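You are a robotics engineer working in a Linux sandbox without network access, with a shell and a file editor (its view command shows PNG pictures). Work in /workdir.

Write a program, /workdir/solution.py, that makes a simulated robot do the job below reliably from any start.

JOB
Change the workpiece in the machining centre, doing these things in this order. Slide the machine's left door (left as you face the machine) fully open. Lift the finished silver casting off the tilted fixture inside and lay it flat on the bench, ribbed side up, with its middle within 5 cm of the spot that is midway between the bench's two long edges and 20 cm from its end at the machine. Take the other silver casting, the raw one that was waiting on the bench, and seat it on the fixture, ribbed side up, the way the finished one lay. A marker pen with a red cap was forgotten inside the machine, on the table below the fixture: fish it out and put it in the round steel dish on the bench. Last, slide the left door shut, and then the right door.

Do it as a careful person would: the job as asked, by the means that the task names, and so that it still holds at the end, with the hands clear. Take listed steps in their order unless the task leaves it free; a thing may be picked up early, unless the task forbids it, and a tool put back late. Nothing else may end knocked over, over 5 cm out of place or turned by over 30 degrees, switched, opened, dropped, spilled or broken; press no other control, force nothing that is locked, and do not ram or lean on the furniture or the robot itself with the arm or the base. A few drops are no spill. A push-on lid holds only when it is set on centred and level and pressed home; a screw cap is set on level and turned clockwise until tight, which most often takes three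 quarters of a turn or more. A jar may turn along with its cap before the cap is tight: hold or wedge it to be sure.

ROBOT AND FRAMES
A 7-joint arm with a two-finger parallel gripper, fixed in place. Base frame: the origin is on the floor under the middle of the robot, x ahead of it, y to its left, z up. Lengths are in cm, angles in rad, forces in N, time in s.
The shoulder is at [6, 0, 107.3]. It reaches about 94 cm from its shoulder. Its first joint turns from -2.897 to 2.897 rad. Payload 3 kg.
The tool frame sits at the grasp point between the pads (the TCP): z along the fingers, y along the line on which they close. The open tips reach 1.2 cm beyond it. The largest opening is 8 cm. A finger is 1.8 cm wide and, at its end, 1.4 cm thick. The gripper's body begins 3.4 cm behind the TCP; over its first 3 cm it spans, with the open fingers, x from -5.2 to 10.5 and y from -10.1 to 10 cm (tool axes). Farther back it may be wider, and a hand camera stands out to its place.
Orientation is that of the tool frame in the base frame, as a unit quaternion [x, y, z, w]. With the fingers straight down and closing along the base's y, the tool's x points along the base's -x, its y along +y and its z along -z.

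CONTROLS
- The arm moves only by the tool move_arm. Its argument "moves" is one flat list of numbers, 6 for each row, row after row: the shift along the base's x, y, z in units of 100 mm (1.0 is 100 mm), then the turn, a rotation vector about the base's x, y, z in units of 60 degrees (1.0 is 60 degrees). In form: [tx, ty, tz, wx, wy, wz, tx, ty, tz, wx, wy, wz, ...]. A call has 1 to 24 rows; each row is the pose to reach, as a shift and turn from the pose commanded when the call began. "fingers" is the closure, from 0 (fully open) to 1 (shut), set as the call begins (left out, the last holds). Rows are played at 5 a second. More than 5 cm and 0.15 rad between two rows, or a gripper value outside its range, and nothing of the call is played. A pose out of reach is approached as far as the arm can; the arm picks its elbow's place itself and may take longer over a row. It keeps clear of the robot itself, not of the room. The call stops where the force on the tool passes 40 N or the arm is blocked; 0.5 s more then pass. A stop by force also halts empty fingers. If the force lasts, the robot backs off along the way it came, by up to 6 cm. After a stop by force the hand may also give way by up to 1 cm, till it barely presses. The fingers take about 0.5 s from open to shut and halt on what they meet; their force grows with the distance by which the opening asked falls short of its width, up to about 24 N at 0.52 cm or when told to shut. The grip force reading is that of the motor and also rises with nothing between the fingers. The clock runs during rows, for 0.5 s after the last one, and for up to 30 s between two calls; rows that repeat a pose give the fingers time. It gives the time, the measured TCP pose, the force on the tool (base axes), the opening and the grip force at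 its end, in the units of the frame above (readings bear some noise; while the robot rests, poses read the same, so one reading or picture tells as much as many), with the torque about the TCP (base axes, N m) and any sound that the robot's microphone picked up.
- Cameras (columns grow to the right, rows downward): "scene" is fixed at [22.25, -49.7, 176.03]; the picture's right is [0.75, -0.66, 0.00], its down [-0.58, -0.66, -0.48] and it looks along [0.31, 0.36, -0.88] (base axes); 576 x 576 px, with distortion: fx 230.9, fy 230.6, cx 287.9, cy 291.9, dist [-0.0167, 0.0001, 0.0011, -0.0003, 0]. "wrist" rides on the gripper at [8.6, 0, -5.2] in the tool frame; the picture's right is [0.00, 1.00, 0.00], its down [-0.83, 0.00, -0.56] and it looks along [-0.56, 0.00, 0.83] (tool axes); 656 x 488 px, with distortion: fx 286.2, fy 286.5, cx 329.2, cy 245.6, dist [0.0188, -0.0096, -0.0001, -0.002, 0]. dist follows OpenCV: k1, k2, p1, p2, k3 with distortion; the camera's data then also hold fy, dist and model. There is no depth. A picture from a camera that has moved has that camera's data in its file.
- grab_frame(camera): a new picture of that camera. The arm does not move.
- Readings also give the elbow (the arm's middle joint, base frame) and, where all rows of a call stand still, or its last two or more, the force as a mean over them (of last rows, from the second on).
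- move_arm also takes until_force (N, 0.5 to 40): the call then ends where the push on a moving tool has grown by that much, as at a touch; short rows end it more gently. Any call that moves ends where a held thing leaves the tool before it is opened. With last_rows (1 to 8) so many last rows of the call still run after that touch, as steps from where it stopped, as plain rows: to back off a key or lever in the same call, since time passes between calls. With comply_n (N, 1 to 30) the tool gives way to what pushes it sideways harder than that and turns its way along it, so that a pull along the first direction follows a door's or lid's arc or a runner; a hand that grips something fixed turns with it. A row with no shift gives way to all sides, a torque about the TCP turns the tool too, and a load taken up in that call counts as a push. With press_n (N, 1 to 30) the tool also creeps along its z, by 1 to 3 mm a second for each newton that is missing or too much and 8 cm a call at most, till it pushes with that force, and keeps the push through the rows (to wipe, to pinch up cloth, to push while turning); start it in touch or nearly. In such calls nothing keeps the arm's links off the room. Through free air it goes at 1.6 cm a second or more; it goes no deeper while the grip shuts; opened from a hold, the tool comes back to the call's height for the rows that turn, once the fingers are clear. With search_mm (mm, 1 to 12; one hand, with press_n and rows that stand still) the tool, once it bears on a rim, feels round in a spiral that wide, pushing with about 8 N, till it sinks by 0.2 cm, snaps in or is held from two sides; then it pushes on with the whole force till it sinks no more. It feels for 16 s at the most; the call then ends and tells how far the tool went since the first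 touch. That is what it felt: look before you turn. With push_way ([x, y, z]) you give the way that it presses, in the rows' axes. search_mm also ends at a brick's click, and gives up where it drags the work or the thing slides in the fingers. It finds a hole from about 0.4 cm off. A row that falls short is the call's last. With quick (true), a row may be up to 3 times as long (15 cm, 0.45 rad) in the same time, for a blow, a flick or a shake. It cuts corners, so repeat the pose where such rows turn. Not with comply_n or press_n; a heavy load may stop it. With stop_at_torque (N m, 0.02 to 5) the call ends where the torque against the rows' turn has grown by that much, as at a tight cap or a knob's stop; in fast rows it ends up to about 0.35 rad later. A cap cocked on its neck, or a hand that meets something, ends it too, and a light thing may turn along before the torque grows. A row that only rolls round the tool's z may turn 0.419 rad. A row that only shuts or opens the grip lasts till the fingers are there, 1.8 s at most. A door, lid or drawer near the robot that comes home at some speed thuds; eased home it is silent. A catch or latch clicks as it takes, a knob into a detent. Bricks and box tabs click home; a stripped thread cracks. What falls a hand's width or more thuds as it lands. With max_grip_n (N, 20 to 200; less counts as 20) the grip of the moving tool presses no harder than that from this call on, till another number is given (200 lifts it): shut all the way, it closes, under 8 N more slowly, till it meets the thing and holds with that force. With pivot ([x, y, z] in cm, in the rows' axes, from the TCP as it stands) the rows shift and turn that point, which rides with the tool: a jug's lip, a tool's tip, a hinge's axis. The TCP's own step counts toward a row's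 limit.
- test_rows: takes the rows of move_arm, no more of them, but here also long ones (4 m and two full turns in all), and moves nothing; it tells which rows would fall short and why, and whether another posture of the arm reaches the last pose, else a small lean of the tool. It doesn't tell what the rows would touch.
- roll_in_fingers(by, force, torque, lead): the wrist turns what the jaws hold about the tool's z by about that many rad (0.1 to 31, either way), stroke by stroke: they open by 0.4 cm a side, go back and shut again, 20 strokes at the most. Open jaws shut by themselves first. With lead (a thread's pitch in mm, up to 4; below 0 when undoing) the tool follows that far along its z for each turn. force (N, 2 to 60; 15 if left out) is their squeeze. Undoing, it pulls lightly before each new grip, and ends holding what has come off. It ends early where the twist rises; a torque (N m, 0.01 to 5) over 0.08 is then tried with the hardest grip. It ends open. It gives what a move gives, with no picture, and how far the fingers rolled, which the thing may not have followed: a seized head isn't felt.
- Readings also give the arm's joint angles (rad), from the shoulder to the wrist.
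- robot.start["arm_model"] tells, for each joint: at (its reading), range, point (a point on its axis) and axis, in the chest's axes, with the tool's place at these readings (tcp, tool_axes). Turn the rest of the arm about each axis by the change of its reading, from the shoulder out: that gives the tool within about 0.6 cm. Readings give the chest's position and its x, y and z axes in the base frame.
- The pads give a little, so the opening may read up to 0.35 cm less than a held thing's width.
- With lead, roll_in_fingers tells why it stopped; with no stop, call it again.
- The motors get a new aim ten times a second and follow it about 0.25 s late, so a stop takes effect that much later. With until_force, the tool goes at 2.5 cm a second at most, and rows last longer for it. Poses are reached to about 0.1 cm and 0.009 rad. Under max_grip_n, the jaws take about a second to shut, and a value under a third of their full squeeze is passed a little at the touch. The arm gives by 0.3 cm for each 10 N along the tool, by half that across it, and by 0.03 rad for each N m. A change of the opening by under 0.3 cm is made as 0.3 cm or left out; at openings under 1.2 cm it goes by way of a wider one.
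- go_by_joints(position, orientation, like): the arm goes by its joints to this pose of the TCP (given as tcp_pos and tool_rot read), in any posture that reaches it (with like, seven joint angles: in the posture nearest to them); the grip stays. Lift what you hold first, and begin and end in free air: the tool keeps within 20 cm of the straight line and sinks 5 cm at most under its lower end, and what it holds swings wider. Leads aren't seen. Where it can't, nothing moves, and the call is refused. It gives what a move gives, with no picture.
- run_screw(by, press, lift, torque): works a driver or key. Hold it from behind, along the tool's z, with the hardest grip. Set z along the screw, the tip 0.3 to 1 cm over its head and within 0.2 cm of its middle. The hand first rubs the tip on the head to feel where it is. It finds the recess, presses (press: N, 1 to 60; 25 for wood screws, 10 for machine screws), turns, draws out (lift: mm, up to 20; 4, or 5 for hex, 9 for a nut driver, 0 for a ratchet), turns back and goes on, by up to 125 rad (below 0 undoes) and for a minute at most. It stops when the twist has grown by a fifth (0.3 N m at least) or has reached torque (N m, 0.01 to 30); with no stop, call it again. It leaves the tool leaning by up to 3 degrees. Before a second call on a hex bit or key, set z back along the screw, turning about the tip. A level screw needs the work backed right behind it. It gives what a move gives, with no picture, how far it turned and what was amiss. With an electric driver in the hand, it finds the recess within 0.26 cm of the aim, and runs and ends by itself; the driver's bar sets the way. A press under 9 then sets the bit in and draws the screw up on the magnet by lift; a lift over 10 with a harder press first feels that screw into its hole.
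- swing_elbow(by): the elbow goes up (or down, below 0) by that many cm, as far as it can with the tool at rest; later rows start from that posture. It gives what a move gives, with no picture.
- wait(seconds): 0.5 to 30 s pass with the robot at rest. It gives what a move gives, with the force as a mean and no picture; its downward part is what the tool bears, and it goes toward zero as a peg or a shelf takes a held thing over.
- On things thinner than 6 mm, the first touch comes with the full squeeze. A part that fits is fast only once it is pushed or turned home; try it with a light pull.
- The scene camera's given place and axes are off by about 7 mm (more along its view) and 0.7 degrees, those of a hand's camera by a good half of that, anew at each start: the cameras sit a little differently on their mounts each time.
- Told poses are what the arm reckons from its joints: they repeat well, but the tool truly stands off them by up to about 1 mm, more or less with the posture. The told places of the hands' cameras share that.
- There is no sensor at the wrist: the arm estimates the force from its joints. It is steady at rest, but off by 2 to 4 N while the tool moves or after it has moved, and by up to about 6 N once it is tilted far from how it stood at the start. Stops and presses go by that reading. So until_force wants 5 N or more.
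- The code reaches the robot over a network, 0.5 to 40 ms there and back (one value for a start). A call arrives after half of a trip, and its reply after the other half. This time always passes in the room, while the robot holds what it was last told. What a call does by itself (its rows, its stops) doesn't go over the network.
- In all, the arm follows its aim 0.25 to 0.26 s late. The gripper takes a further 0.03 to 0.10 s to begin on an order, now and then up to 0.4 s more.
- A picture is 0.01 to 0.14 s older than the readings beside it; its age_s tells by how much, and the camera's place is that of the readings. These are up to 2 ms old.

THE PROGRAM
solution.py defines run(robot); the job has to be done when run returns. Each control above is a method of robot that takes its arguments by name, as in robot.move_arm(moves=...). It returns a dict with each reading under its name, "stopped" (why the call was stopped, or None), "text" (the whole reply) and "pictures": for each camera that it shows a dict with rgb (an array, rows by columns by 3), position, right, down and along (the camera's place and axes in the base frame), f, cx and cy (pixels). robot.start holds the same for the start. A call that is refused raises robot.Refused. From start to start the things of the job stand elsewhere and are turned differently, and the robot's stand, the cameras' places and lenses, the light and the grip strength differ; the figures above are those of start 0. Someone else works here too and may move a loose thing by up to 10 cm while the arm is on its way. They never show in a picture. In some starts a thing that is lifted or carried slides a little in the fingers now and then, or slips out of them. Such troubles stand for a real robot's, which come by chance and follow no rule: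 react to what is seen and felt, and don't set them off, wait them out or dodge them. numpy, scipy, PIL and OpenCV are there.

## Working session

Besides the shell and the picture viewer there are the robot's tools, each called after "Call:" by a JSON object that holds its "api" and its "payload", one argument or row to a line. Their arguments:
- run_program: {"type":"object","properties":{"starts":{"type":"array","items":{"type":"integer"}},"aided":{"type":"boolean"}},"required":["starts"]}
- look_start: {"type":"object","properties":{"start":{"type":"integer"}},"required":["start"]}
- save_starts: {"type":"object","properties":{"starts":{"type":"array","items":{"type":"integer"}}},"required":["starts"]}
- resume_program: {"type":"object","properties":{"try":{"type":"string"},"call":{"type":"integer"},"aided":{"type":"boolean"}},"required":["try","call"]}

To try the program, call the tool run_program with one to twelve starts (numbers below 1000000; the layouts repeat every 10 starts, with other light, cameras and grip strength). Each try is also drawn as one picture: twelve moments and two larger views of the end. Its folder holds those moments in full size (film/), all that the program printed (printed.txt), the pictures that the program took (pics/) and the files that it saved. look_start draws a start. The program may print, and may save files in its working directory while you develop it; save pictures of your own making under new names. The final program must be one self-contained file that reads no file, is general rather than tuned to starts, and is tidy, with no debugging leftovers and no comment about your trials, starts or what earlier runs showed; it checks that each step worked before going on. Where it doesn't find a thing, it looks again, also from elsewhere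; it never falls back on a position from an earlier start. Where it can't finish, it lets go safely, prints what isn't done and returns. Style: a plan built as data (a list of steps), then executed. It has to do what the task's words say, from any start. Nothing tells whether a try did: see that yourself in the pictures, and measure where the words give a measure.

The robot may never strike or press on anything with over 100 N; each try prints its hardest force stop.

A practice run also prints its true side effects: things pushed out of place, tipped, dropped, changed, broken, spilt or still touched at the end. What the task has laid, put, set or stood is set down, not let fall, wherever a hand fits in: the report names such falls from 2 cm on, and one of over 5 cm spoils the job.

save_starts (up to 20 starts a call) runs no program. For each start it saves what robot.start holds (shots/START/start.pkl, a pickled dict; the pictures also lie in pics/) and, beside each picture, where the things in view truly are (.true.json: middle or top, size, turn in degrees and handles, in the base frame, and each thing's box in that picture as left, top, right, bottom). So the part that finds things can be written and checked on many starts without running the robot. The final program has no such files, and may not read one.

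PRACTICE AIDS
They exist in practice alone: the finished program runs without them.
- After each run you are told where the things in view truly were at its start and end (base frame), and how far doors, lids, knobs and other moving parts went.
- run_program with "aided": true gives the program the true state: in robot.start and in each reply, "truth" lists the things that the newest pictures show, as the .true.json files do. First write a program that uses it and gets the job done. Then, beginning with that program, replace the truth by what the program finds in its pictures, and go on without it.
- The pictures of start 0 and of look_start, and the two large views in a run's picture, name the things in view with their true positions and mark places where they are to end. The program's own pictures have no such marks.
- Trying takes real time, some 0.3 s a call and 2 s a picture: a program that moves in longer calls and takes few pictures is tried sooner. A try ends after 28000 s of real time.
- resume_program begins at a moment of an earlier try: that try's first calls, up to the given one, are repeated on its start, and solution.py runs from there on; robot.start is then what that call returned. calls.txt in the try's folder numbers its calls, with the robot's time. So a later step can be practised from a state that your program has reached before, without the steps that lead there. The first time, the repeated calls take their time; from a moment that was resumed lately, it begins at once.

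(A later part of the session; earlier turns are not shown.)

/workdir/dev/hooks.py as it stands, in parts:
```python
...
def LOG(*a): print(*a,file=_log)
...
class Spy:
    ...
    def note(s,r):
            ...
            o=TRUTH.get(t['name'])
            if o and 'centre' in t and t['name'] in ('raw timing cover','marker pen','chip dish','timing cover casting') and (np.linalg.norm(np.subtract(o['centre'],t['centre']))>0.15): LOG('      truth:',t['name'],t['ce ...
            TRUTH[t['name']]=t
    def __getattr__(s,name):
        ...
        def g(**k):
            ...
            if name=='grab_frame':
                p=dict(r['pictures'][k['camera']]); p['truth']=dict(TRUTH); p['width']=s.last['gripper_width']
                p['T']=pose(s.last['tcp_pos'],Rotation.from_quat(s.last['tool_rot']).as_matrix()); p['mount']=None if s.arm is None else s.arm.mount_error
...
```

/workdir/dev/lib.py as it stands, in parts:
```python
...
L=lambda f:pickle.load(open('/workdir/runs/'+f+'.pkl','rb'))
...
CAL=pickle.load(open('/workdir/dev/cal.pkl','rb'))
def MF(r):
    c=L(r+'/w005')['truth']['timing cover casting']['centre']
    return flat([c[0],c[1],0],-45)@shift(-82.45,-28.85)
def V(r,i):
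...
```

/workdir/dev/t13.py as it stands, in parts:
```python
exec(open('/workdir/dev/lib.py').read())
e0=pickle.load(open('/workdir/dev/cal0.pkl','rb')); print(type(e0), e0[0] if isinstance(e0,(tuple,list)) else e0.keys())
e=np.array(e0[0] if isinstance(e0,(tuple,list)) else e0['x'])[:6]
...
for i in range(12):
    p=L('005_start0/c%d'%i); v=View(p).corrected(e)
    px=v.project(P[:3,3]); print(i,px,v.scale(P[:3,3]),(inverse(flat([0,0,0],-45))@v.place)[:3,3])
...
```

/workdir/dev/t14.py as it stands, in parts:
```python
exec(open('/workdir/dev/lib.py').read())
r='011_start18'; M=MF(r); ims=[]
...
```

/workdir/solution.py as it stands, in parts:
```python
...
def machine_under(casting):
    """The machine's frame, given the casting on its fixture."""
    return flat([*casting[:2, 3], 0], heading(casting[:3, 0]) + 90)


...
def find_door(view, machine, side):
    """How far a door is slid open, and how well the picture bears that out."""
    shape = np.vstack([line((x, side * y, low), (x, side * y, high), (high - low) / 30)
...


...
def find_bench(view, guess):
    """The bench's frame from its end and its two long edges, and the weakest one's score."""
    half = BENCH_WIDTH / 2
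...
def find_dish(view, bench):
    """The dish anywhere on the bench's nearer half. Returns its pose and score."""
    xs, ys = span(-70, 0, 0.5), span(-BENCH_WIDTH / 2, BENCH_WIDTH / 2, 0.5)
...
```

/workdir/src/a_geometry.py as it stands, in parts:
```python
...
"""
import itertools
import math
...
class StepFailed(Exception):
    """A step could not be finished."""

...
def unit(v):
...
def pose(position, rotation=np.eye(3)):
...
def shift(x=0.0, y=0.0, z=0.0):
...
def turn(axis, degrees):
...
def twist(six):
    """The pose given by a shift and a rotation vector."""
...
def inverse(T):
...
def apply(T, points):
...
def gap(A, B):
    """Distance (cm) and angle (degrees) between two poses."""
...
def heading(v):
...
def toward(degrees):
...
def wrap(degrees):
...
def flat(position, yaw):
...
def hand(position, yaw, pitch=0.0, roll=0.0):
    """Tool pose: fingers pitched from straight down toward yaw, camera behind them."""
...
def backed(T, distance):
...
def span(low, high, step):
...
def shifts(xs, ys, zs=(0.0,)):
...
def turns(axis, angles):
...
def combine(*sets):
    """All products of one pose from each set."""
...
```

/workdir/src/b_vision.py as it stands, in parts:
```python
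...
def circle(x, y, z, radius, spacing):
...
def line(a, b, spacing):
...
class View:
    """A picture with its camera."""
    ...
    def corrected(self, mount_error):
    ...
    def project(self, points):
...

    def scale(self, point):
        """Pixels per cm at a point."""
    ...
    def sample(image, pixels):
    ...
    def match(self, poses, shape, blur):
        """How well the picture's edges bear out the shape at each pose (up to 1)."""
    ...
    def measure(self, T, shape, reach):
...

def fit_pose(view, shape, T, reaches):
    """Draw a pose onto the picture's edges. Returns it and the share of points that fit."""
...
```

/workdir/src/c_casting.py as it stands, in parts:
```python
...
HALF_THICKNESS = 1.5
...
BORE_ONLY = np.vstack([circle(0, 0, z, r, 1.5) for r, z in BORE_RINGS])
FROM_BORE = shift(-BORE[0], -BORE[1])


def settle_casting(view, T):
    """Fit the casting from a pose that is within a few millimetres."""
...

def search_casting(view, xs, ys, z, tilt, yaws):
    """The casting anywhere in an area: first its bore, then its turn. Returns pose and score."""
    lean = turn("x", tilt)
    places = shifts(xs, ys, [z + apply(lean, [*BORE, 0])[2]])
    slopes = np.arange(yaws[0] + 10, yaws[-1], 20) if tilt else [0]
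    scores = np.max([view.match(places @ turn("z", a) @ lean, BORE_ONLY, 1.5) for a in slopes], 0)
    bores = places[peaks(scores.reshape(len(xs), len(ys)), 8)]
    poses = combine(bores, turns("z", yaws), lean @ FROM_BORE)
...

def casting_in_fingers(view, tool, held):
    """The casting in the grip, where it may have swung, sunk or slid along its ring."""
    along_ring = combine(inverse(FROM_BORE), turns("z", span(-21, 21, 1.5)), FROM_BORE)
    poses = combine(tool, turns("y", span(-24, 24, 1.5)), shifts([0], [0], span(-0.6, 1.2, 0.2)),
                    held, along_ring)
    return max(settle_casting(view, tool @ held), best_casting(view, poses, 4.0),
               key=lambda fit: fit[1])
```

View /workdir/v/a.png

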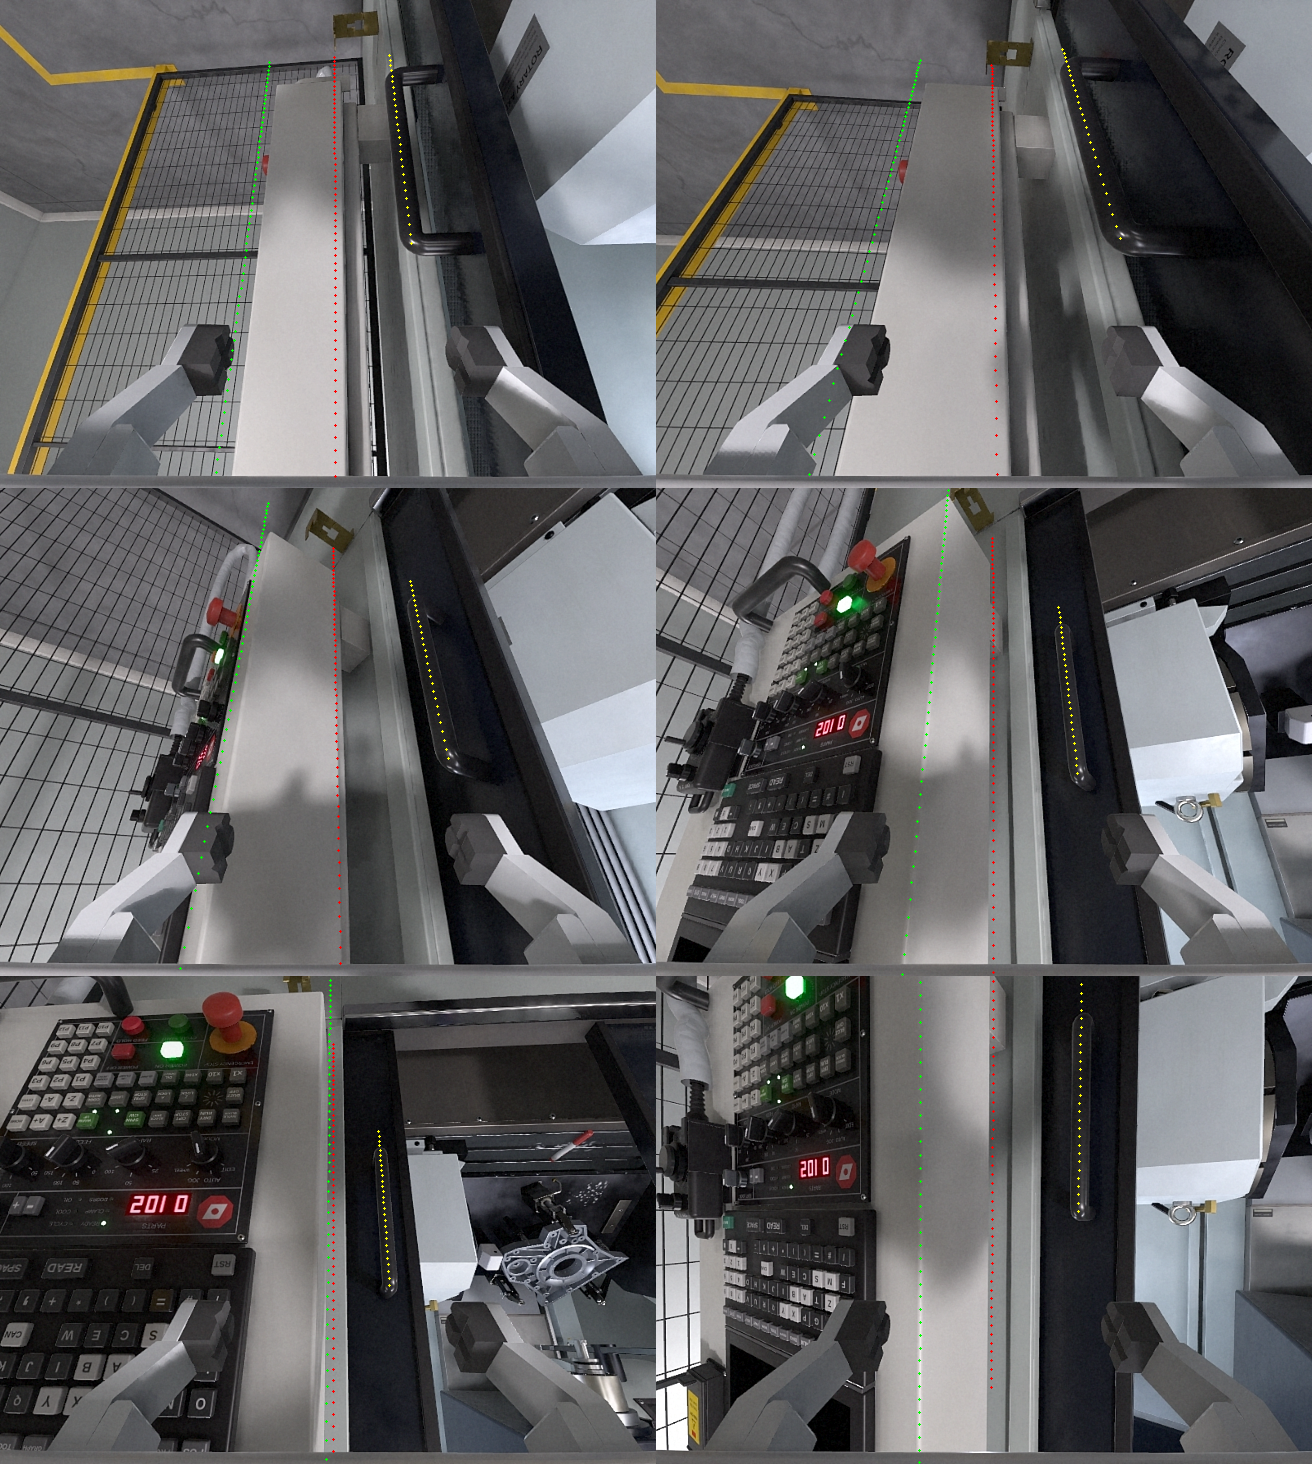

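View /workdir/v/b.png

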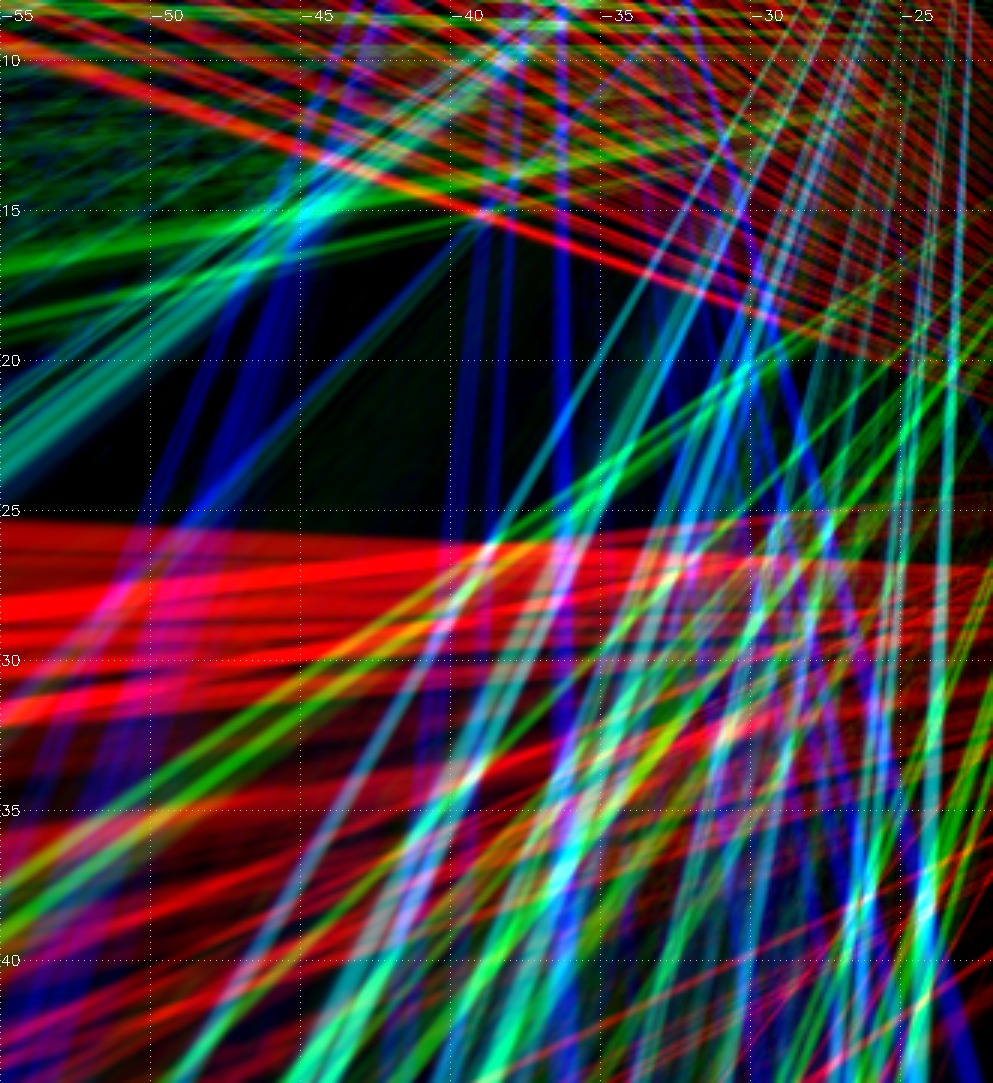

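```bash
cd /workdir && cat > src/d_machine.py <<'EOF'
# --------------------------------------------------------------- the machine
# Its frame lies on the floor, midway between the handles of the shut doors,
# with x into the machine and y to the left.

SEAT_TILT = 35.0
SEAT = shift(49.2, 8.05, 125.5) @ turn("z", -90) @ turn("x", SEAT_TILT)
MOUNT_SPREAD = np.array([0.5, 0.5, 0.5, 0.007, 0.007, 0.007])
LEFT, RIGHT = 1, -1
SHUT, OPEN = 0.0, 44.8
HANDLE_RADIUS = 1.1
DOOR_EDGES = [(4.4, -5.8), (4.7, -3.8), (5.6, 9.1)]  # about the handle, y away from the other door
TABLE_TOP = 92.0
PLATE = shift(36.9, 6.0, 100.5) @ turn("y", -SEAT_TILT)
OBSTACLES = [  # boxes: frame, lowest corner, highest corner
    (PLATE, (0, -29, -3), (60, 29, 0)),  # the fixture's plate
    (PLATE, (1.5, -9.5, 0), (12, 1.5, 21)),  # its front clamp
    (np.eye(4), (27.2, -50, 80), (90, 50, TABLE_TOP - 1)),  # the table
    (np.eye(4), (5, -50, 70), (27.2, 50, 87.5)),  # the way cover
    (np.eye(4), (12.5, -60, 80), (90, -22.8, 134)),  # the rotary drive
    (np.eye(4), (27.2, 36, 80), (90, 60, 134))]  # its tailstock


def machine_under(casting):
    """The machine's frame, given the casting on its fixture."""
    return flat([*casting[:2, 3], 0], heading(casting[:3, 0]) + 90) @ shift(*-SEAT[:2, 3])


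def survey(views, machine):
    """Fit the machine's frame and the hand camera's mount to views of the seated casting."""
    def unpack(x):
        for view in views:
            view.corrected(x[:6] * MOUNT_SPREAD)
        askew = twist(np.r_[0, 0, x[6] * 0.05, x[7:9] * 0.003, 0])
        return pose([x[9], x[10], 0]) @ machine @ turn("z", x[11]) @ SEAT @ askew

    def misfit(x):
        casting = unpack(x)
        errors = np.concatenate([view.misfit(casting, m) for view, m in zip(views, measured)])
        return np.r_[np.sign(errors) * np.sqrt(np.log1p((errors / 0.5) ** 2)) / 3, x[:9]]

    x, fits = np.zeros(12), [casting_near(view, machine @ SEAT, 2.5)[0] for view in views]
    for _ in range(3):
        measured = [view.measure(T, CASTING, 2.0) for view, T in zip(views, fits)]
        x = least_squares(misfit, x).x
        fits = [unpack(x)] * len(views)
    quality = min(view.share(fits[0], m, 0.7) for view, m in zip(views, measured))
    return machine_under(fits[0]), x[:6] * MOUNT_SPREAD, quality


def handle_y(side, slid):
    return side * (6.0 + slid)


def find_door(view, machine, side):
    """How far a door is slid open, and how well the picture bears that out."""
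    flank = HANDLE_RADIUS * toward(heading(machine[:3, :3].T @ view.place[:3, 2]) + 90)[:2]
    uprights = [flank, -flank, *[(x, side * y) for x, y in DOOR_EDGES]]
    shape = np.vstack([line((*xy, 121), (*xy, 137), 0.5) for xy in uprights])
    slides = span(SHUT - 1.5, OPEN + 1.5, 0.05)
    scores = view.match(combine(machine, shifts([0], handle_y(side, slides))), shape, 1.5)
    return slides[scores.argmax()], scores.max()


def room_in_machine(points):
    """The least distance from points, given in the machine's frame, to what stands inside it."""
    room = np.inf
    for frame, low, high in OBSTACLES:
        local = apply(inverse(frame), points)
        beyond = np.maximum(np.subtract(low, local), np.subtract(local, high))
        distance = np.linalg.norm(np.maximum(beyond, 0), axis=1) + np.minimum(beyond.max(axis=1), 0)
        room = min(room, distance.min())
    return room


EOF
cat > src/e_bench.py <<'EOF'
# ------------------------------------------------- the bench, the dish, the pen
# The bench's frame lies on its top, at the middle of its end at the machine, with x off that end.

BENCH_TOP, BENCH_WIDTH = 72.0, 76.0
BENCH_FROM_MACHINE = shift(-13.0, 66.0, BENCH_TOP)  # the middle of the area searched for it
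SPOT = np.array([-20.0, 0.0, HALF_THICKNESS])
DISH_RADIUS, DISH_HEIGHT = 7.45, 4.2
DISH = np.vstack([circle(0, 0, DISH_HEIGHT, DISH_RADIUS, 0.8), circle(0, 0, 1.2, 6.45, 1.6)])
PEN_RADIUS = 0.9
CAP_MIDDLE = 4.35  # a pen's frame lies at its middle, with x toward its cap


def patch(along, across):
    return np.array(list(itertools.product(along, across)))


CAP, BARREL = span(2.3, 6.4, 0.82), span(-5.6, 1.5, 1.18)
PEN_PATCHES = [  # 0 for red or 1 for white, weight, places along and across the pen
    (0, 1.0, patch([*CAP, -6.4], (-0.55, 0, 0.55))),
    (0, -0.5, patch(CAP, (-1.35, 1.35))),
    (0, -0.5, patch((-7.2, -5.6, 1.5, 7.2), (-0.4, 0, 0.4))),
    (1, 0.4, patch(BARREL, (-0.55, 0, 0.55))),
    (1, -0.4, patch(BARREL, (-1.35, 1.35)))]


def find_bench(view, guess):
    """The bench's frame from its end and its two long edges, and the weakest one's score."""
    half = BENCH_WIDTH / 2
    edges = [line((0, -half, 0), (0, half, 0), 2.5), line((0, -half, 0), (-50, -half, 0), 1.7),
             line((0, half, 0), (-50, half, 0), 1.7)]
    for reach, angle, blur in ((16, 8, 3.0), (1.6, 1.0, 1.0)):
        near = span(-reach, reach, reach / 16)
        poses = combine(guess, shifts(near, near), turns("z", span(-angle, angle, angle / 5)))
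        guess = poses[view.match(poses, np.vstack(edges), blur).argmax()]
    return guess, min(view.match(guess[None], edge, 1.0)[0] for edge in edges)


def find_dish(view, bench, castings):
    """The dish anywhere on the bench's nearer half. Returns its pose and score."""
    xs, ys = span(-70, 0, 0.5), span(-BENCH_WIDTH / 2, BENCH_WIDTH / 2, 0.5)
    poses = combine(bench, shifts(xs, ys))
    scores = view.match(poses, DISH, 2.0) * away_from(poses, castings)
    near, found = span(-0.6, 0.6, 0.1), []
    for T in poses[peaks(scores.reshape(len(xs), len(ys)), 4)]:
        close = combine(T, shifts(near, near))
        scores = view.match(close, DISH, 0.7)
        found.append((close[scores.argmax()], scores.max()))
    return max(found, key=lambda fit: fit[1])


def room_beside(casting, others, dish):
    """The least distance on the bench from a casting to other castings and to the dish."""
    outline = np.float32(apply(casting, RIM)[:, :2])
    points = [(p, 0.0) for T in others for p in apply(T, RIM[::2])] + [(dish[:3, 3], DISH_RADIUS)]
    return min(-cv2.pointPolygonTest(outline, tuple(p[:2]), True) - r for p, r in points)


def pen_colours(view):
    """How red and how white each pixel is."""
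    rgb = cv2.GaussianBlur(view.rgb, (0, 0), 0.8)
    red = (rgb[..., 0] - rgb[..., 1:].max(axis=2)) / (rgb[..., 0] + 15)
    return np.clip(red * 2.5 - 0.25, 0, 1), np.log(rgb.min(axis=2) + 12)


def best_pen(view, poses):
    """The one of the poses at which the picture looks most like the pen, and its score."""
    colours = pen_colours(view)
    middle, along = poses[:, None, :3, 3], poses[:, None, :3, 0]
    across = unit(np.cross(along, middle - view.place[:3, 3]))
    scores = np.zeros((2, len(poses)))
    for colour, weight, places in PEN_PATCHES:
        pixels = view.project(middle + places[:, :1] * along + places[:, 1:] * across)
        pixels = np.clip(pixels, 0, np.array(view.grey.shape[::-1]) - 1)
        scores[colour] += weight * view.sample(colours[colour], pixels).mean(axis=1)
    total = scores[0] + np.minimum(scores[1], scores[0])
    return poses[total.argmax()], total.max()


def find_pen(view, height):
    """The pen lying level at a height, from the red patches in a picture."""
    red = np.uint8(pen_colours(view)[0] > 0.5) * view.free
    _, _, stats, middles = cv2.connectedComponentsWithStats(red)
    caps = [view.cast(p, height) for p in middles[1:][stats[1:, cv2.CC_STAT_AREA] > 20]]
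    if not caps:
        return None, 0.0
    near = span(-1, 1, 0.5)
    T, _ = best_pen(view, combine([pose(cap) for cap in caps], shifts(near, near),
                                  turns("z", span(0, 355, 5)), shift(-CAP_MIDDLE)))
    near = span(-0.6, 0.6, 0.1)
    return best_pen(view, combine(T, shifts(near, near), turns("z", span(-6, 6, 1))))


def pen_in_fingers(view, tool, held):
    """The pen in the grip, where it may have swung or slid."""
    return best_pen(view, combine(tool, turns("y", span(-30, 30, 2)), held,
                                  shifts(span(-3, 3, 0.15), (-0.15, 0, 0.15))))


EOF
python3 - <<'EOF'
p='/workdir/src/b_vision.py'; s=open(p).read()
s=s.replace('''    def scale(self, point):''','''    def cast(self, pixel, height):
        """The point at a height that a pixel shows, leaving distortion aside."""
        ray = self.place[:3, :3] @ np.append((pixel - self.middle) / self.focal, 1)
        return self.place[:3, 3] + ray * (height - self.place[2, 3]) / min(ray[2], -1e-3)

    def scale(self, point):''')
s=s.replace('''def fit_pose(''','''def away_from(poses, others):
    """Which of the poses lie well away from all the others."""
    return np.all([np.linalg.norm(poses[:, :3, 3] - T[:3, 3], axis=1) > 12 for T in others], axis=0)


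def fit_pose(''')
open(p,'w').write(s)
p='/workdir/src/c_casting.py'; s=open(p).read()
s=s.replace('''FROM_BORE = shift(-BORE[0], -BORE[1])
''','''FROM_BORE = shift(-BORE[0], -BORE[1])
RIM = np.vstack([line((*a, 0), (*b, 0), 1.0)[:, :3]
                 for a, b in zip(OUTLINE, np.roll(OUTLINE, -1, axis=0))])
''')
s=s.replace("def search_casting(view, xs, ys, z, tilt, yaws):","def search_casting(view, middle, reach, tilt, yaws, others=()):")
s=s.replace('''"""The casting anywhere in an area: first its bore, then its turn. Returns pose and score."""''','''"""The casting within reach of a place: first its bore, then its turn. Returns pose and score."""''')
s=s.replace('''    places = shifts(xs, ys, [z + apply(lean, [*BORE, 0])[2]])
''','''    area = span(-reach, reach, 0.6)
    places = pose(middle) @ shifts(area, area, [apply(lean, [*BORE, 0])[2]])
''')
s=s.replace("    bores = places[peaks(scores.reshape(len(xs), len(ys)), 8)]","    bores = places[peaks((scores * away_from(places, others)).reshape(len(area), -1), 8)]")
i=s.index('def casting_in_fingers')
s=s[:i]+'''def casting_in_fingers(view, tool, held):
    """The casting in the grip, where it may have swung, sunk or slid along its ring."""
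    swings = combine(turns("y", span(-24, 24, 2)), turns("x", span(-6, 6, 3)),
                     turns("z", span(-3, 3, 3)), shifts([0], [0], span(-0.3, 0.9, 0.3)))
    along_ring = combine(inverse(FROM_BORE), turns("z", span(-15, 15, 3)), FROM_BORE)
    return best_casting(view, combine(tool, swings, held, along_ring), 6.0)


'''
open(p,'w').write(s)
EOF
cat > src/g_job.py <<'EOF'
# ------------------------------------------------------------------- the job

PORCH = (-12, 22, 135)  # in free air before the open machine, in its frame
OVER_BENCH = (-33, 38, 112)
SURVEY_VIEWS = [((-8, -21, 150), 0), ((5, -25, 150), 35), ((5, -21, 150), -35)]  # eye, roll
BENCH_VIEWS = [((-41, 24, 130), (-38, 58, 72)), ((-54, 22, 126), (-42, 56, 72))]  # eye, target
TABLE_VIEWS = [((11, 0, 122), (32, 0, 93)), ((8, 16, 122), (30, 12, 93)),
               ((6, -8, 124), (28, -10, 93))]
RING_GRIPS = [hand([2.54, -1.41, 1.12], yaw) for yaw in (264.5, 84.5)]  # astride the bore's wall
RING_WALL, RING_OPENING = (0.95, 1.65), 2.6
CLAMP_CLEARANCE = 9.7
ALL_ROUND = span(-180, 177, 3)
HAND_POINTS = np.vstack([
    shifts((-3.3, 3.3), span(-10.2, 10.2, 1.7), span(-10, -3.4, 1.1))[:, :3, 3],
    shifts((-5.2, 10.5), (-2.5, 0, 2.5), span(-10, -3.4, 2.2))[:, :3, 3],
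    *[circle(0, 0, z, 5.5, 2.5)[:, :3] for z in span(-30, -10, 2.5)]])


def require(condition, problem):
    if not condition:
        raise StepFailed(problem)


def within(value, limits):
    return limits[0] <= value <= limits[1]


def raised(T, height):
    return shift(z=height) @ T


def leaned(T, degrees):
    """A pose tipped outward, as seen from the shoulder, about its own origin."""
    axis = toward(bearing(T[:3, 3]) - 90) * math.radians(degrees)
    return pose(T[:3, 3], Rotation.from_rotvec(axis).as_matrix() @ T[:3, :3])


class Job:
    """What has been seen so far, and the actions and checks that the plan is made of."""

    def __init__(self, robot):
        self.arm = Arm(robot)
        self.machine = self.seat = self.bench = self.dish = self.pen = None
        self.sharpness = 0.0  # the share of a casting's edges that this camera shows
        self.castings = {}
        self.doors = {LEFT: SHUT, RIGHT: OPEN}  # where to look for them first
        self.held = None  # the pose of the thing in the fingers, in the tool frame
        self.trail = []  # the way back out of a tight place

    # Getting about

    def at(self, point):
        return apply(self.machine, point)

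    def station(self, point, like=None):
        """The hand upright at a point of the machine's frame, its wrist turned as in a pose."""
        place = self.at(point)
        return hand(place, bearing(place) - (0 if like is None else wrist_turn(like)))

    def travel(self, T):
        """Move through free air, round the robot where the way leads to or from the bench."""
        start, end = (apply(inverse(self.machine), P[:3, 3])[1] for P in (self.arm.tool, T))
        for point in sorted([PORCH, OVER_BENCH], reverse=start < end):
            if min(start, end) < point[1] - 2 < max(start, end) - 4:
                self.arm.move(self.station(point, like=T))
                self.arm.raise_elbow()
        self.arm.move(T)

    def go_in(self, *poses, step=3.0):
        for T in poses:
            self.trail.append(self.arm.tool)
            self.arm.move(T, step=step)

    def go_out(self, step=3.0):
        while self.trail:
            self.arm.move(self.trail[-1], step=step)
            self.trail.pop()

    def look_from(self, eye, target, roll=0.0):
        self.travel(viewpoint(eye, target, roll))
        return self.arm.look()

    def convincing(self, quality):
        return quality > 0.72 * self.sharpness

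    # The machine and its doors

    def spot_machine(self):
        """The machine's rough place, from the fixed camera, with the arm drawn in."""
        for aside in (0, 40):
            way = bearing(self.arm.tool[:3, 3]) + aside
            self.arm.move(hand(SHOULDER + 20 * toward(way) + [0, 0, 41], way))
            view = self.arm.overview()
            middle = view.cast(view.middle + [100, 0], SEAT[2, 3])
            yaws = heading(middle - SHOULDER) - 100 + span(-54, 54, 3)
            casting, score = search_casting(view, middle, 42, SEAT_TILT, yaws)
            if score > 0.28:
                return machine_under(casting)
        raise StepFailed("no casting was seen on the fixture")

    def find_machine(self):
        self.machine = self.spot_machine()
        self.arm.set_jaws(OPENING)
        views = []
        for eye, roll in SURVEY_VIEWS:
            seat = self.machine @ SEAT
            self.arm.move(viewpoint(self.at(eye), seat[:3, 3], roll))
            views.append(self.arm.look())
            yaws = heading(seat[:3, 0]) + span(-12, 12, 3)
            casting, score = search_casting(views[-1], seat[:3, 3], 9, SEAT_TILT, yaws)
            require(score > 0.28, "the hand's camera did not see the casting on the fixture")
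            self.machine = machine_under(casting)
            self.trail = [viewpoint(self.at((-15, -21, 150)), seat[:3, 3])]
        self.machine, self.arm.mount_error, self.sharpness = survey(views, self.machine)
        self.seat = self.machine @ SEAT
        self.go_out()

    def machine_is_found(self):
        return self.sharpness > 0.33

    def handle_grip(self, side, slid):
        """The hand turns with the door, to keep clear of what stands beside the opening."""
        return self.machine @ hand([0, handle_y(side, slid), 136.5], side * 0.85 * slid, 65)

    def see_door(self, side):
        """Look for a door until it is seen from straight before its handle."""
        for guess in (self.doors[side], OPEN / 2, SHUT, OPEN):
            for _ in range(2):
                grip = self.handle_grip(side, guess)
                eye = grip[:3, 3] - 22 * toward(heading(grip[:3, 2]))
                slid, score = find_door(self.look_from(eye, grip[:3, 3] - [0, 0, 5]),
                                        self.machine, side)
                if score > 0.3 and abs(slid - guess) < 3:
                    self.doors[side] = slid
                    return slid
                guess = np.clip(slid, SHUT, OPEN)
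        raise StepFailed("the door's handle was not found")

    def slide_door(self, side, end):
        arm, slid = self.arm, self.see_door(side)
        arm.set_jaws(5.5)
        arm.move(backed(self.handle_grip(side, slid), 10))
        self.go_in(self.handle_grip(side, slid), step=2)
        require(abs(arm.set_jaws(0) - 2 * HANDLE_RADIUS) < 0.5, "the fingers missed the handle")
        way = 1 if end == OPEN else -1
        try:
            if abs(end - slid) > 3:
                arm.move(self.handle_grip(side, end - 2.5 * way), step=2)
            arm.feel(self.handle_grip(side, end + 1.5 * way), 25, step=0.3)
        finally:
            self.trail = [backed(arm.tool, 10)]
            self.doors[side] = abs(apply(inverse(self.machine), arm.tool[:3, 3])[1]) - handle_y(1, 0)
        arm.set_jaws(5.5)
        self.go_out()

    def door_is(self, side, end):
        return abs(self.see_door(side) - end) < 0.8

    # The bench

    def find_bench(self):
        for eye, target in BENCH_VIEWS:
            view = self.look_from(self.at(eye), self.at(target))
            bench, score = find_bench(view, self.machine @ BENCH_FROM_MACHINE)
            if score > 0.25:
                self.bench = bench
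                self.see_casting_on_bench("raw", view)
                self.see_dish(view)
                return

    def bench_is_found(self):
        return self.dish is not None

    def bench_views(self, last_seen, first):
        """Pictures to look for a thing in: the one at hand, one from close by, then wide ones."""
        if first is not None:
            yield first
        if last_seen is not None:
            place = last_seen[:3, 3]
            eye = SHOULDER + np.clip(radius(place) - 22, 40, 62) * toward(bearing(place))
            yield self.look_from(np.append(eye[:2], BENCH_TOP + 37), place)
        for eye, target in BENCH_VIEWS:
            yield self.look_from(self.at(eye), self.at(target))

    def castings_beside(self, name):
        return [T for other, T in self.castings.items() if other != name and T[2, 3] < 80]

    def see_casting_on_bench(self, name, view=None):
        middle = apply(self.bench, [-45, -10, HALF_THICKNESS])
        for view in self.bench_views(self.castings.get(name), view):
            rough, _ = search_casting(view, middle, 48, 0, ALL_ROUND, self.castings_beside(name))
            T, quality = casting_near(view, rough, 1.0)
            if self.convincing(quality):
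                self.castings[name] = T
                return T
        raise StepFailed(f"the {name} casting was not found on the bench")

    def see_dish(self, view=None):
        for view in self.bench_views(self.dish, view):
            dish, score = find_dish(view, self.bench, self.castings_beside(None))
            if score > 0.42:
                self.dish = dish
                return view
        raise StepFailed("the dish was not found")

    # The castings

    def see_casting_near(self, guess):
        """The casting close below the hand."""
        view = self.arm.look()
        T, quality = settle_casting(view, guess)
        if not self.convincing(quality) or quality < 0.6:
            T, quality = max((T, quality), casting_near(view, guess, 1.5), key=lambda fit: fit[1])
        require(self.convincing(quality), "the casting is not where it was seen")
        return T

    def see_casting_in_fingers(self):
        view, tool = self.arm.look(), self.arm.tool
        if not within(self.arm.jaws, RING_WALL):
            self.held = None
            raise StepFailed("the casting is no longer in the fingers")
        T, quality = settle_casting(view, tool @ self.held)
        if not self.convincing(quality) or quality < 0.6:
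            T, quality = max((T, quality), casting_in_fingers(view, tool, self.held),
                             key=lambda fit: fit[1])
        require(self.convincing(quality), "the casting in the fingers could not be made out")
        self.held = inverse(tool) @ T

    def carrying(self, T):
        """The tool pose that has the held thing at a pose."""
        return T @ inverse(self.held)

    def grip_casting(self, casting, grip):
        """From above the casting, close in on it by eye and grip the wall of its bore."""
        arm = self.arm
        arm.set_jaws(RING_OPENING)
        casting = self.see_casting_near(casting)
        self.go_in(backed(casting @ grip, 2.6), step=2)
        casting = self.see_casting_near(casting)
        arm.move(backed(casting @ grip, 2.2), step=1)
        arm.feel(casting @ grip, 12, step=0.5)
        require(gap(arm.tool, casting @ grip)[0] < 0.4, "the fingers did not get round the wall")
        require(within(arm.set_jaws(0), RING_WALL), "the fingers missed the bore's wall")
        self.held = inverse(arm.tool) @ casting
        arm.move(backed(arm.tool, 2.0), step=0.7)
        self.see_casting_in_fingers()
        return casting

    def let_go_of_casting(self):
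        self.arm.set_jaws(RING_OPENING)
        self.held = None
        self.arm.move(backed(self.arm.tool, 3), step=1)

    def way_to_fixture(self, T):
        """Poses from the porch in to above a tool pose on the fixture, passing over the clamps."""
        above = pose(CLAMP_CLEARANCE * self.seat[:3, 2]) @ T
        before = pose(self.machine[:3, :3] @ [-35, 5, 0]) @ above
        return [self.station(PORCH, like=T), before, above]

    def enter_fixture(self, T):
        porch, *way = self.way_to_fixture(T)
        self.travel(porch)
        self.arm.raise_elbow()
        self.go_in(*way)

    def leave_fixture(self, T):
        self.trail = self.way_to_fixture(T)
        self.go_out(step=2.5)

    def take_off_fixture(self, casting):
        grip = RING_GRIPS[0]
        self.enter_fixture(casting @ grip)
        casting = self.grip_casting(casting, grip)
        self.leave_fixture(self.carrying(casting))
        return casting

    def draw_nearer(self, name):
        """Hook the shut fingers into a casting's bore and draw it toward the robot."""
        arm, casting = self.arm, self.castings[name]
        bore = apply(casting, [*BORE, 0.9])
        out = toward(bearing(bore))
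        hooks = [leaned(hand(bore - 1.5 * out, bearing(bore) + 180), lean) for lean in range(0, 25, 4)]
        hooks = [T for T in hooks if reachable(T)]
        require(hooks, f"the {name} casting lies out of reach")
        distance = max(radius(casting @ RING_GRIPS[0][:, 3][:4][:3] if 0 else apply(casting, RING_GRIPS[0][:3, 3])) - 76.5, 2) + 1.5
        arm.set_jaws(0)
        self.travel(raised(hooks[0], 8))
        casting = self.see_casting_near(casting)
        self.trail = [arm.tool]
        require(not arm.feel(hooks[0], 10, step=0.5), "the fingers did not go into the bore")
        arm.move(pose(-distance * out) @ hooks[0], step=0.8)
        arm.move(pose(out) @ arm.tool, step=1)
        self.trail = [raised(arm.tool, 10)]
        self.go_out()

    def take_off_bench(self, name):
        for _ in range(4):
            casting = self.see_casting_on_bench(name)
            grips = [G for G in RING_GRIPS if reachable(backed(casting @ G, -0.5))]
            if grips:
                break
            self.draw_nearer(name)
        require(grips, f"the {name} casting lies out of reach")
        self.travel(backed(casting @ grips[0], 9))
        self.grip_casting(casting, grips[0])
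        self.trail = []
        self.arm.move(backed(self.arm.tool, 18), step=2)

    def landing(self, name, place):
        """Where and how leaned to lay the held casting: near a place and clear of the rest."""
        others, options = self.castings_beside(name), []
        for short, aside, yaw in itertools.product(span(0, 3, 1), span(-2, 2, 2), span(130, 250, 10)):
            offset = apply(turn("z", bearing(place)), [-short, aside, 0])
            T = flat(place + offset, bearing(place) + yaw)
            leans = [a for a in range(0, 21) if reachable(raised(leaned(self.carrying(T), a), -0.5))]
            if leans:
                room = min(room_beside(T, others, self.dish), 4)
                options.append((2 * room - 0.4 * leans[0] - 0.25 * offset @ offset, room, T, leans[0]))
        require(options, "the place on the bench is out of reach")
        _, room, T, lean = max(options, key=lambda option: option[0])
        require(room > 0.5, "the place on the bench is not free")
        return T, lean

    def lay_on_bench(self, name, place):
        arm = self.arm
        casting, lean = self.landing(name, place)
        self.travel(raised(leaned(self.carrying(casting), lean), 14))
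        self.see_casting_in_fingers()
        casting, lean = self.landing(name, place)
        down = leaned(self.carrying(casting), lean)
        arm.move(raised(down, 14))
        self.go_in(raised(down, 2.5 + 0.3 * lean), step=2)
        arm.feel(raised(down, -0.6), 17, step=0.4)
        require(arm.tool[2, 3] < down[2, 3] + 0.8, "the casting met something above the bench")
        self.castings[name] = casting
        self.let_go_of_casting()
        self.go_out()

    def unload(self):
        if self.held is None and "finished" in self.castings:
            self.take_off_bench("finished")
        elif self.held is None:
            self.seat = self.take_off_fixture(self.seat)
        self.lay_on_bench("finished", apply(self.bench, SPOT))

    def finished_lies_on_spot(self):
        T = self.see_casting_on_bench("finished")
        return np.linalg.norm(T[:3, 3] - apply(self.bench, SPOT)) < 4.2 and T[2, 2] > 0.998

    def is_seated(self, casting):
        distance, angle = gap(casting, self.seat)
        return distance < 0.45 and angle < 1.5

    def load(self):
        arm = self.arm
        if self.held is None and self.castings["raw"][2, 3] > 80:
            self.take_off_fixture(self.castings["raw"])
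        elif self.held is None:
            self.take_off_bench("raw")
        self.travel(self.station(PORCH, like=self.carrying(self.seat)))
        self.see_casting_in_fingers()
        self.enter_fixture(self.carrying(self.seat))
        self.see_casting_in_fingers()
        self.go_in(self.carrying(self.seat @ shift(z=4.0)), step=1.5)
        self.see_casting_in_fingers()
        arm.move(self.carrying(self.seat @ shift(z=3.5)), step=1)
        arm.feel(self.carrying(self.seat @ shift(z=-0.5)), 16, step=0.4)
        self.see_casting_in_fingers()
        casting = arm.tool @ self.held
        require(gap(casting, self.seat)[0] < 0.9, "the casting did not go down onto its seat")
        self.let_go_of_casting()
        self.castings["raw"] = self.see_casting_near(casting)
        self.trail.pop()
        self.go_out()

    def raw_is_seated(self):
        return self.is_seated(self.castings["raw"])

    # The pen

    def see_pen_on_table(self):
        self.travel(self.station((-12, 0, 130)))
        self.trail = [self.arm.tool]
        for eye, target in TABLE_VIEWS:
            view = self.arm.look_from(viewpoint(self.at(eye), self.at(target)))
            pen, score = find_pen(view, TABLE_TOP + PEN_RADIUS)
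            if score > 0.6:
                return pen
        raise StepFailed("the pen was not found")

    def pen_grip(self, pen):
        """The grip near the pen's nearer end that leaves the hand most room.

        The hand may stand askew to the pen: the closing fingers turn it into line.
        """
        local, options = inverse(self.machine) @ pen, []
        for yaw, pitch, back in itertools.product(span(-50, 50, 5), span(15, 30, 5), (3.2, 4.2)):
            along = local[:3, 0] * np.sign(local[:3, 0] @ toward(yaw) + 1e-9)
            askew = abs(wrap(heading(along) - yaw))
            T = hand(local[:3, 3] - back * along + [0, 0, 0.75], yaw, pitch)
            room = room_in_machine(apply(T, HAND_POINTS))
            if askew <= 58:
                options.append((min(room, 2.0) - (askew / 45) ** 2 - 0.2 * back, room, T))
        _, room, T = max(options, key=lambda option: option[0])
        return self.machine @ T, room

    def take_pen(self):
        arm, pen = self.arm, self.see_pen_on_table()
        arm.set_jaws(OPENING)
        outward = self.machine[:3, :3] @ [-1.0, 0, 0]
        grip, room = self.pen_grip(pen)
        self.go_in(pose(9 * outward) @ raised(grip, 7))
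        pen, score = find_pen(arm.look(), pen[2, 3])
        require(score > 0.6, "the pen is not where it was seen")
        grip, room = self.pen_grip(pen)
        require(room > 0, "the hand has no room at the pen")
        self.go_in(pose(5 * outward) @ raised(grip, 2.6), raised(grip, 2.6), step=1)
        arm.feel(grip, 10)
        require(within(arm.set_jaws(0), (1.3, 2.3)), "the fingers missed the pen")
        forward = toward(heading(grip[:3, 2]))
        sign = np.sign(pen[:3, 0] @ forward)
        back = np.linalg.norm((pen - grip)[:2, 3])
        middle = np.append((grip[:3, 3] + back * forward)[:2], pen[2, 3])
        self.held = inverse(arm.tool) @ flat(middle, heading(sign * forward))
        arm.move(raised(arm.tool, 1.2), step=0.6)
        self.trail[-1] = pose(12 * outward) @ raised(grip, 2.6)
        self.go_out(step=2)

    def see_pen_in_fingers(self):
        view, tool = self.arm.look(), self.arm.tool
        if not within(self.arm.jaws, (1.3, 2.3)):
            self.held = None
            raise StepFailed("the pen is no longer in the fingers")
        pen, score = pen_in_fingers(view, tool, self.held)
        if score > 0.5:
            self.held = inverse(tool) @ pen

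    def over_dish(self):
        """The tool pose that has the held pen level across the dish, just over the swarf in it."""
        sign = -np.sign(self.held[0, 0])
        place = apply(self.dish, [0, 0, DISH_HEIGHT + 0.4])
        return self.carrying(flat(place, heading(sign * self.bench[:3, 0])))

    def put_pen_away(self):
        arm = self.arm
        if self.held is None:
            self.take_pen()
        self.see_dish()
        self.travel(raised(self.over_dish(), 10))
        self.see_pen_in_fingers()
        self.go_in(raised(self.over_dish(), 2), step=2)
        arm.feel(self.over_dish(), 8)
        arm.set_jaws(arm.jaws + 1.2)
        self.held = None
        self.go_out(step=1.5)

    def pen_is_in_dish(self):
        view = self.see_dish()
        pen, score = find_pen(view, BENCH_TOP + DISH_HEIGHT)
        return score > 0.5 and np.linalg.norm((pen - self.dish)[:2, 3]) < 3.5

    # Ending a try

    def recover(self):
        """Back out to free air, leaving the fingers shut only on a thing that they carry."""
        if self.held is None and self.arm.jaws < RING_OPENING:
            self.arm.set_jaws(self.arm.jaws + 1.3)
        self.go_out(step=1.5)

    def let_go_safely(self):
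        pass


Step = collections.namedtuple("Step", "what act check arguments", defaults=[()])

PLAN = [
    Step("find the machine", Job.find_machine, Job.machine_is_found),
    Step("open the left door", Job.slide_door, Job.door_is, (LEFT, OPEN)),
    Step("find the bench, the raw casting and the dish", Job.find_bench, Job.bench_is_found),
    Step("lay the finished casting on the bench", Job.unload, Job.finished_lies_on_spot),
    Step("seat the raw casting on the fixture", Job.load, Job.raw_is_seated),
    Step("put the pen in the dish", Job.put_pen_away, Job.pen_is_in_dish),
    Step("shut the left door", Job.slide_door, Job.door_is, (LEFT, SHUT)),
    Step("shut the right door", Job.slide_door, Job.door_is, (RIGHT, SHUT)),
]
TRIES = 4


def perform(job, step, refused):
    """Do a step until its check holds. Tells whether it came to that."""
    for _ in range(TRIES):
        try:
            job.recover()
            step.act(job, *step.arguments)
            require(step.check(job, *step.arguments), "the check after it did not hold")
            return True
        except (StepFailed, refused) as problem:
            print(f"Trouble with '{step.what}': {problem}.")
    return False


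def run(robot):
    job = Job(robot)
    for index, step in enumerate(PLAN):
        if not perform(job, step, robot.Refused):
            job.let_go_safely()
            print("Not done:", "; ".join(left.what for left in PLAN[index:]) + ".")
            return
    print("The job is done.")
EOF
sed -i 's/^import itertools/import collections\nimport itertools/' src/a_geometry.py
sed -i 's/        distance = max(radius(casting @ RING_GRIPS\[0\]\[:, 3\]\[:4\]\[:3\] if 0 else apply(casting, RING_GRIPS\[0\]\[:3, 3\])) - 76.5, 2) + 1.5/        distance = max(radius(apply(casting, RING_GRIPS[0][:3, 3])) - 76.5, 2) + 1.5/' src/g_job.py; grep -n "distance = max" src/g_job.py
cat >> dev/hooks.py <<'EOF'
def _fmt(x):
    if isinstance(x,np.ndarray) and x.shape==(4,4): return 'T%s yaw %.1f tilt %.1f'%(x[:3,3],heading(x[:3,0]),math.degrees(math.acos(min(1,abs(x[2,2])))))
    if isinstance(x,tuple): return ' | '.join(_fmt(y) for y in x)
    if isinstance(x,(float,np.floating)): return '%.2f'%x
    return str(x)[:80]
_depth=[0]
def _logged(f,name):
    def g(*a,**k):
        _depth[0]+=1
        try: r=f(*a,**k)
        finally: _depth[0]-=1
        if _depth[0]==0: LOG('    >',name,_fmt(r))
        return r
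    return g
for _n in 'settle_casting search_casting casting_near casting_in_fingers survey find_door find_bench find_dish find_pen pen_in_fingers'.split(): globals()[_n]=_logged(globals()[_n],_n)
for _n in ('landing','pen_grip'): setattr(Job,_n,_logged(getattr(Job,_n),_n))
_init=Job.__init__
def _init2(self,robot): _init(self,robot); robot.arm=self.arm; robot.job=self
Job.__init__=_init2
_perform=perform
def perform(job,step,refused):
    LOG('==',step.what); return _perform(job,step,refused)
_print=print
def print(*a,**k):
    _print(*a,**k)
    if not k: _print('!!',*a,file=_log)
_run=run
def run(robot): _run(Spy(robot))
EOF
cat > dev/t15.py <<'EOF'
exec(open('/workdir/dev/lib.py').read())
for s in range(20):
    d=pickle.load(open('/workdir/shots/%d/start.pkl'%s,'rb')); v=View(d['pictures']['scene'])
    c=[t for t in json.load(open(glob.glob('/workdir/shots/%d/pics/*scene.true.json'%s)[0])) if t['name']=='timing cover casting'] if 0 else None
    middle=v.cast(v.middle+[100,0],125.5); yaws=heading(middle-SHOULDER)-100+span(-54,54,3)
    t=time.time(); T,sc=search_casting(v,middle,42,35,yaws); print(s,middle,round(yaws[18]),T[:3,3],round(heading(T[:3,0])),round(sc,2),round(time.time()-t,1))
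e0=pickle.load(open('/workdir/dev/cal0.pkl','rb'))[0][:6]
for i in (6,7,8,9,10,11):
    v=View(L('005_start0/c%d'%i)).corrected(e0); T,s=find_pen(v,92.9); print(T[:3,3],heading(T[:3,0]),s)
for r in CAL:
    t=L(r+'/w038')['truth']['marker pen']; T,s=find_pen(V(r,11),92.9); print(T[:3,3]-t['centre'],wrap(heading(T[:3,0])-t['yaw']),s, 'bench',find_pen(V(r,28),72.9)[1],find_pen(V(r,35),72.9)[1])
class R: start=d
j=Job(R); j.machine=flat([0,0,0],0)@shift(33.25,20.8)
for d_,u,a in [(63.6,17.9,90),(65.3,13.3,43),(65.8,21.8,-41),(63.1,20.9,-42),(66.3,32.5,43),(64.1,24.4,-69),(65.3,29.8,43),(65.8,22.7,-42),(66.5,31.4,-8),(62.8,9.2,-82)]:
    T,room=j.pen_grip(flat([d_,u,92.9],a)); print((d_,u,a),T[:3,3],'yaw',round(heading(T[:3,2])),'pitch',round(np.degrees(np.arccos(-T[2,2]))),round(room,2))
EOF
python3 dev/t15.py
```

```text
285:        distance = max(radius(apply(casting, RING_GRIPS[0][:3, 3])) - 76.5, 2) + 1.5
0 [ 58.98 -45.47 125.5 ] -141 [ 78.   -37.19 125.5 ] -135 0.51 2.2
1 [ 65.21 -38.76 125.5 ] -133 [ 77.69 -37.7  125.5 ] -135 0.47 2.5
2 [ 65.23 -38.63 125.5 ] -133 [ 78.91 -31.57 125.5 ] -134 0.42 1.7
3 [ 66.66 -43.87 125.5 ] -136 [ 78.44 -32.58 125.5 ] -135 0.33 1.6
4 [ 68.01 -43.21 125.5 ] -135 [102.3  -29.01 125.5 ] 169 0.36 1.5
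5 [ 68.81 -33.45 125.5 ] -128 [ 78.86 -31.18 125.5 ] -135 0.47 1.7
6 [ 59.49 -43.41 125.5 ] -139 [ 79.47 -28.55 125.5 ] -134 0.41 1.6
7 [ 63.13 -42.18 125.5 ] -136 [ 80.1  -36.92 125.5 ] -135 0.47 1.6
8 [ 64.52 -41.71 125.5 ] -135 [ 80.22 -37.92 125.5 ] -135 0.45 1.6
9 [ 78.65 -38.7  125.5 ] -128 [ 78.39 -36.39 125.5 ] -135 0.4 1.8
10 [ 68.49 -36.28 125.5 ] -130 [ 78.47 -37.58 125.5 ] -135 0.48 1.5
11 [ 60.8  -42.48 125.5 ] -138 [ 80.12 -38.4  125.5 ] -135 0.41 2.1
12 [ 64.89 -47.71 125.5 ] -139 [ 78.87 -31.35 125.5 ] -135 0.42 1.8
13 [ 61.41 -39.05 125.5 ] -135 [ 78.82 -30.12 125.5 ] -136 0.46 1.8
14 [ 51.52 -33.56 125.5 ] -136 [ 80.1  -30.96 125.5 ] -134 0.53 2.1
15 [ 59.84 -41.06 125.5 ] -137 [ 75.18 -31.54 125.5 ] -135 0.38 2.6
16 [ 60.79 -34.87 125.5 ] -132 [ 79.49 -29.58 125.5 ] -134 0.44 1.6
17 [ 57.49 -46.71 125.5 ] -142 [ 79.87 -37.56 125.5 ] -134 0.48 1.6
18 [ 63.57 -43.66 125.5 ] -137 [ 77.52 -37.79 125.5 ] -135 0.46 1.6
19 [ 69.89 -35.34 125.5 ] -129 [ 77.91 -37.6  125.5 ] -134 0.5 1.6
[ 57.42 -32.28  92.9 ] 45.00000000000001 1.4216470373794436
[ 57.3  -32.51  92.9 ] 43.00000000000001 1.3863259577192366
[ 57.71 -32.09  92.9 ] 44.00000000000001 1.3504199081799015
[ 57.44 -32.11  92.9 ] 45.00000000000001 1.4428274942329153
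[ 57.34 -32.34  92.9 ] 41.00000000000001 1.3799282535910606
[ 57.74 -32.11  92.9 ] 43.00000000000001 1.4276569208013825
[ 0.61 -0.1   0.  ] 0.0 1.2921408545225859 bench 0.36963531374931335 0.3618202656507492
[0.15 0.01 0.  ] -0.9999999999999716 1.285967968404293 bench 0.38556136190891266 0.36673229932785034
[ 8.97 -0.08  0.  ] -177.0 0.6509103626012802 bench 0.37497617304325104 0.36761388182640076
[ 0.38 -0.02  0.  ] -1.0 1.2815840560942888 bench 0.374652236700058 0.36797501146793365
[-0.04 -0.26  0.  ] 0.0 1.372336718311999 bench 0.3841385692358017 0.3742365390062332
(63.6, 17.9, 90) [63.6  14.7  93.65] yaw 35 pitch 30 0.74
(65.3, 13.3, 43) [62.96 11.12 93.65] yaw 10 pitch 15 2.07
(65.8, 21.8, -41) [63.38 23.9  93.65] yaw -25 pitch 30 2.31
(63.1, 20.9, -42) [60.72 23.04 93.65] yaw -40 pitch 30 2.74
(66.3, 32.5, 43) [63.96 30.32 93.65] yaw 20 pitch 30 2.4
(64.1, 24.4, -69) [62.95 27.39 93.65] yaw -30 pitch 30 2.03
(65.3, 29.8, 43) [62.96 27.62 93.65] yaw 30 pitch 30 2.03
(65.8, 22.7, -42) [63.42 24.84 93.65] yaw -25 pitch 30 2.28
(66.5, 31.4, -8) [63.33 31.85 93.65] yaw -10 pitch 25 3.25
(62.8, 9.2, -82) [62.35 12.37 93.65] yaw -35 pitch 30 1.93
```

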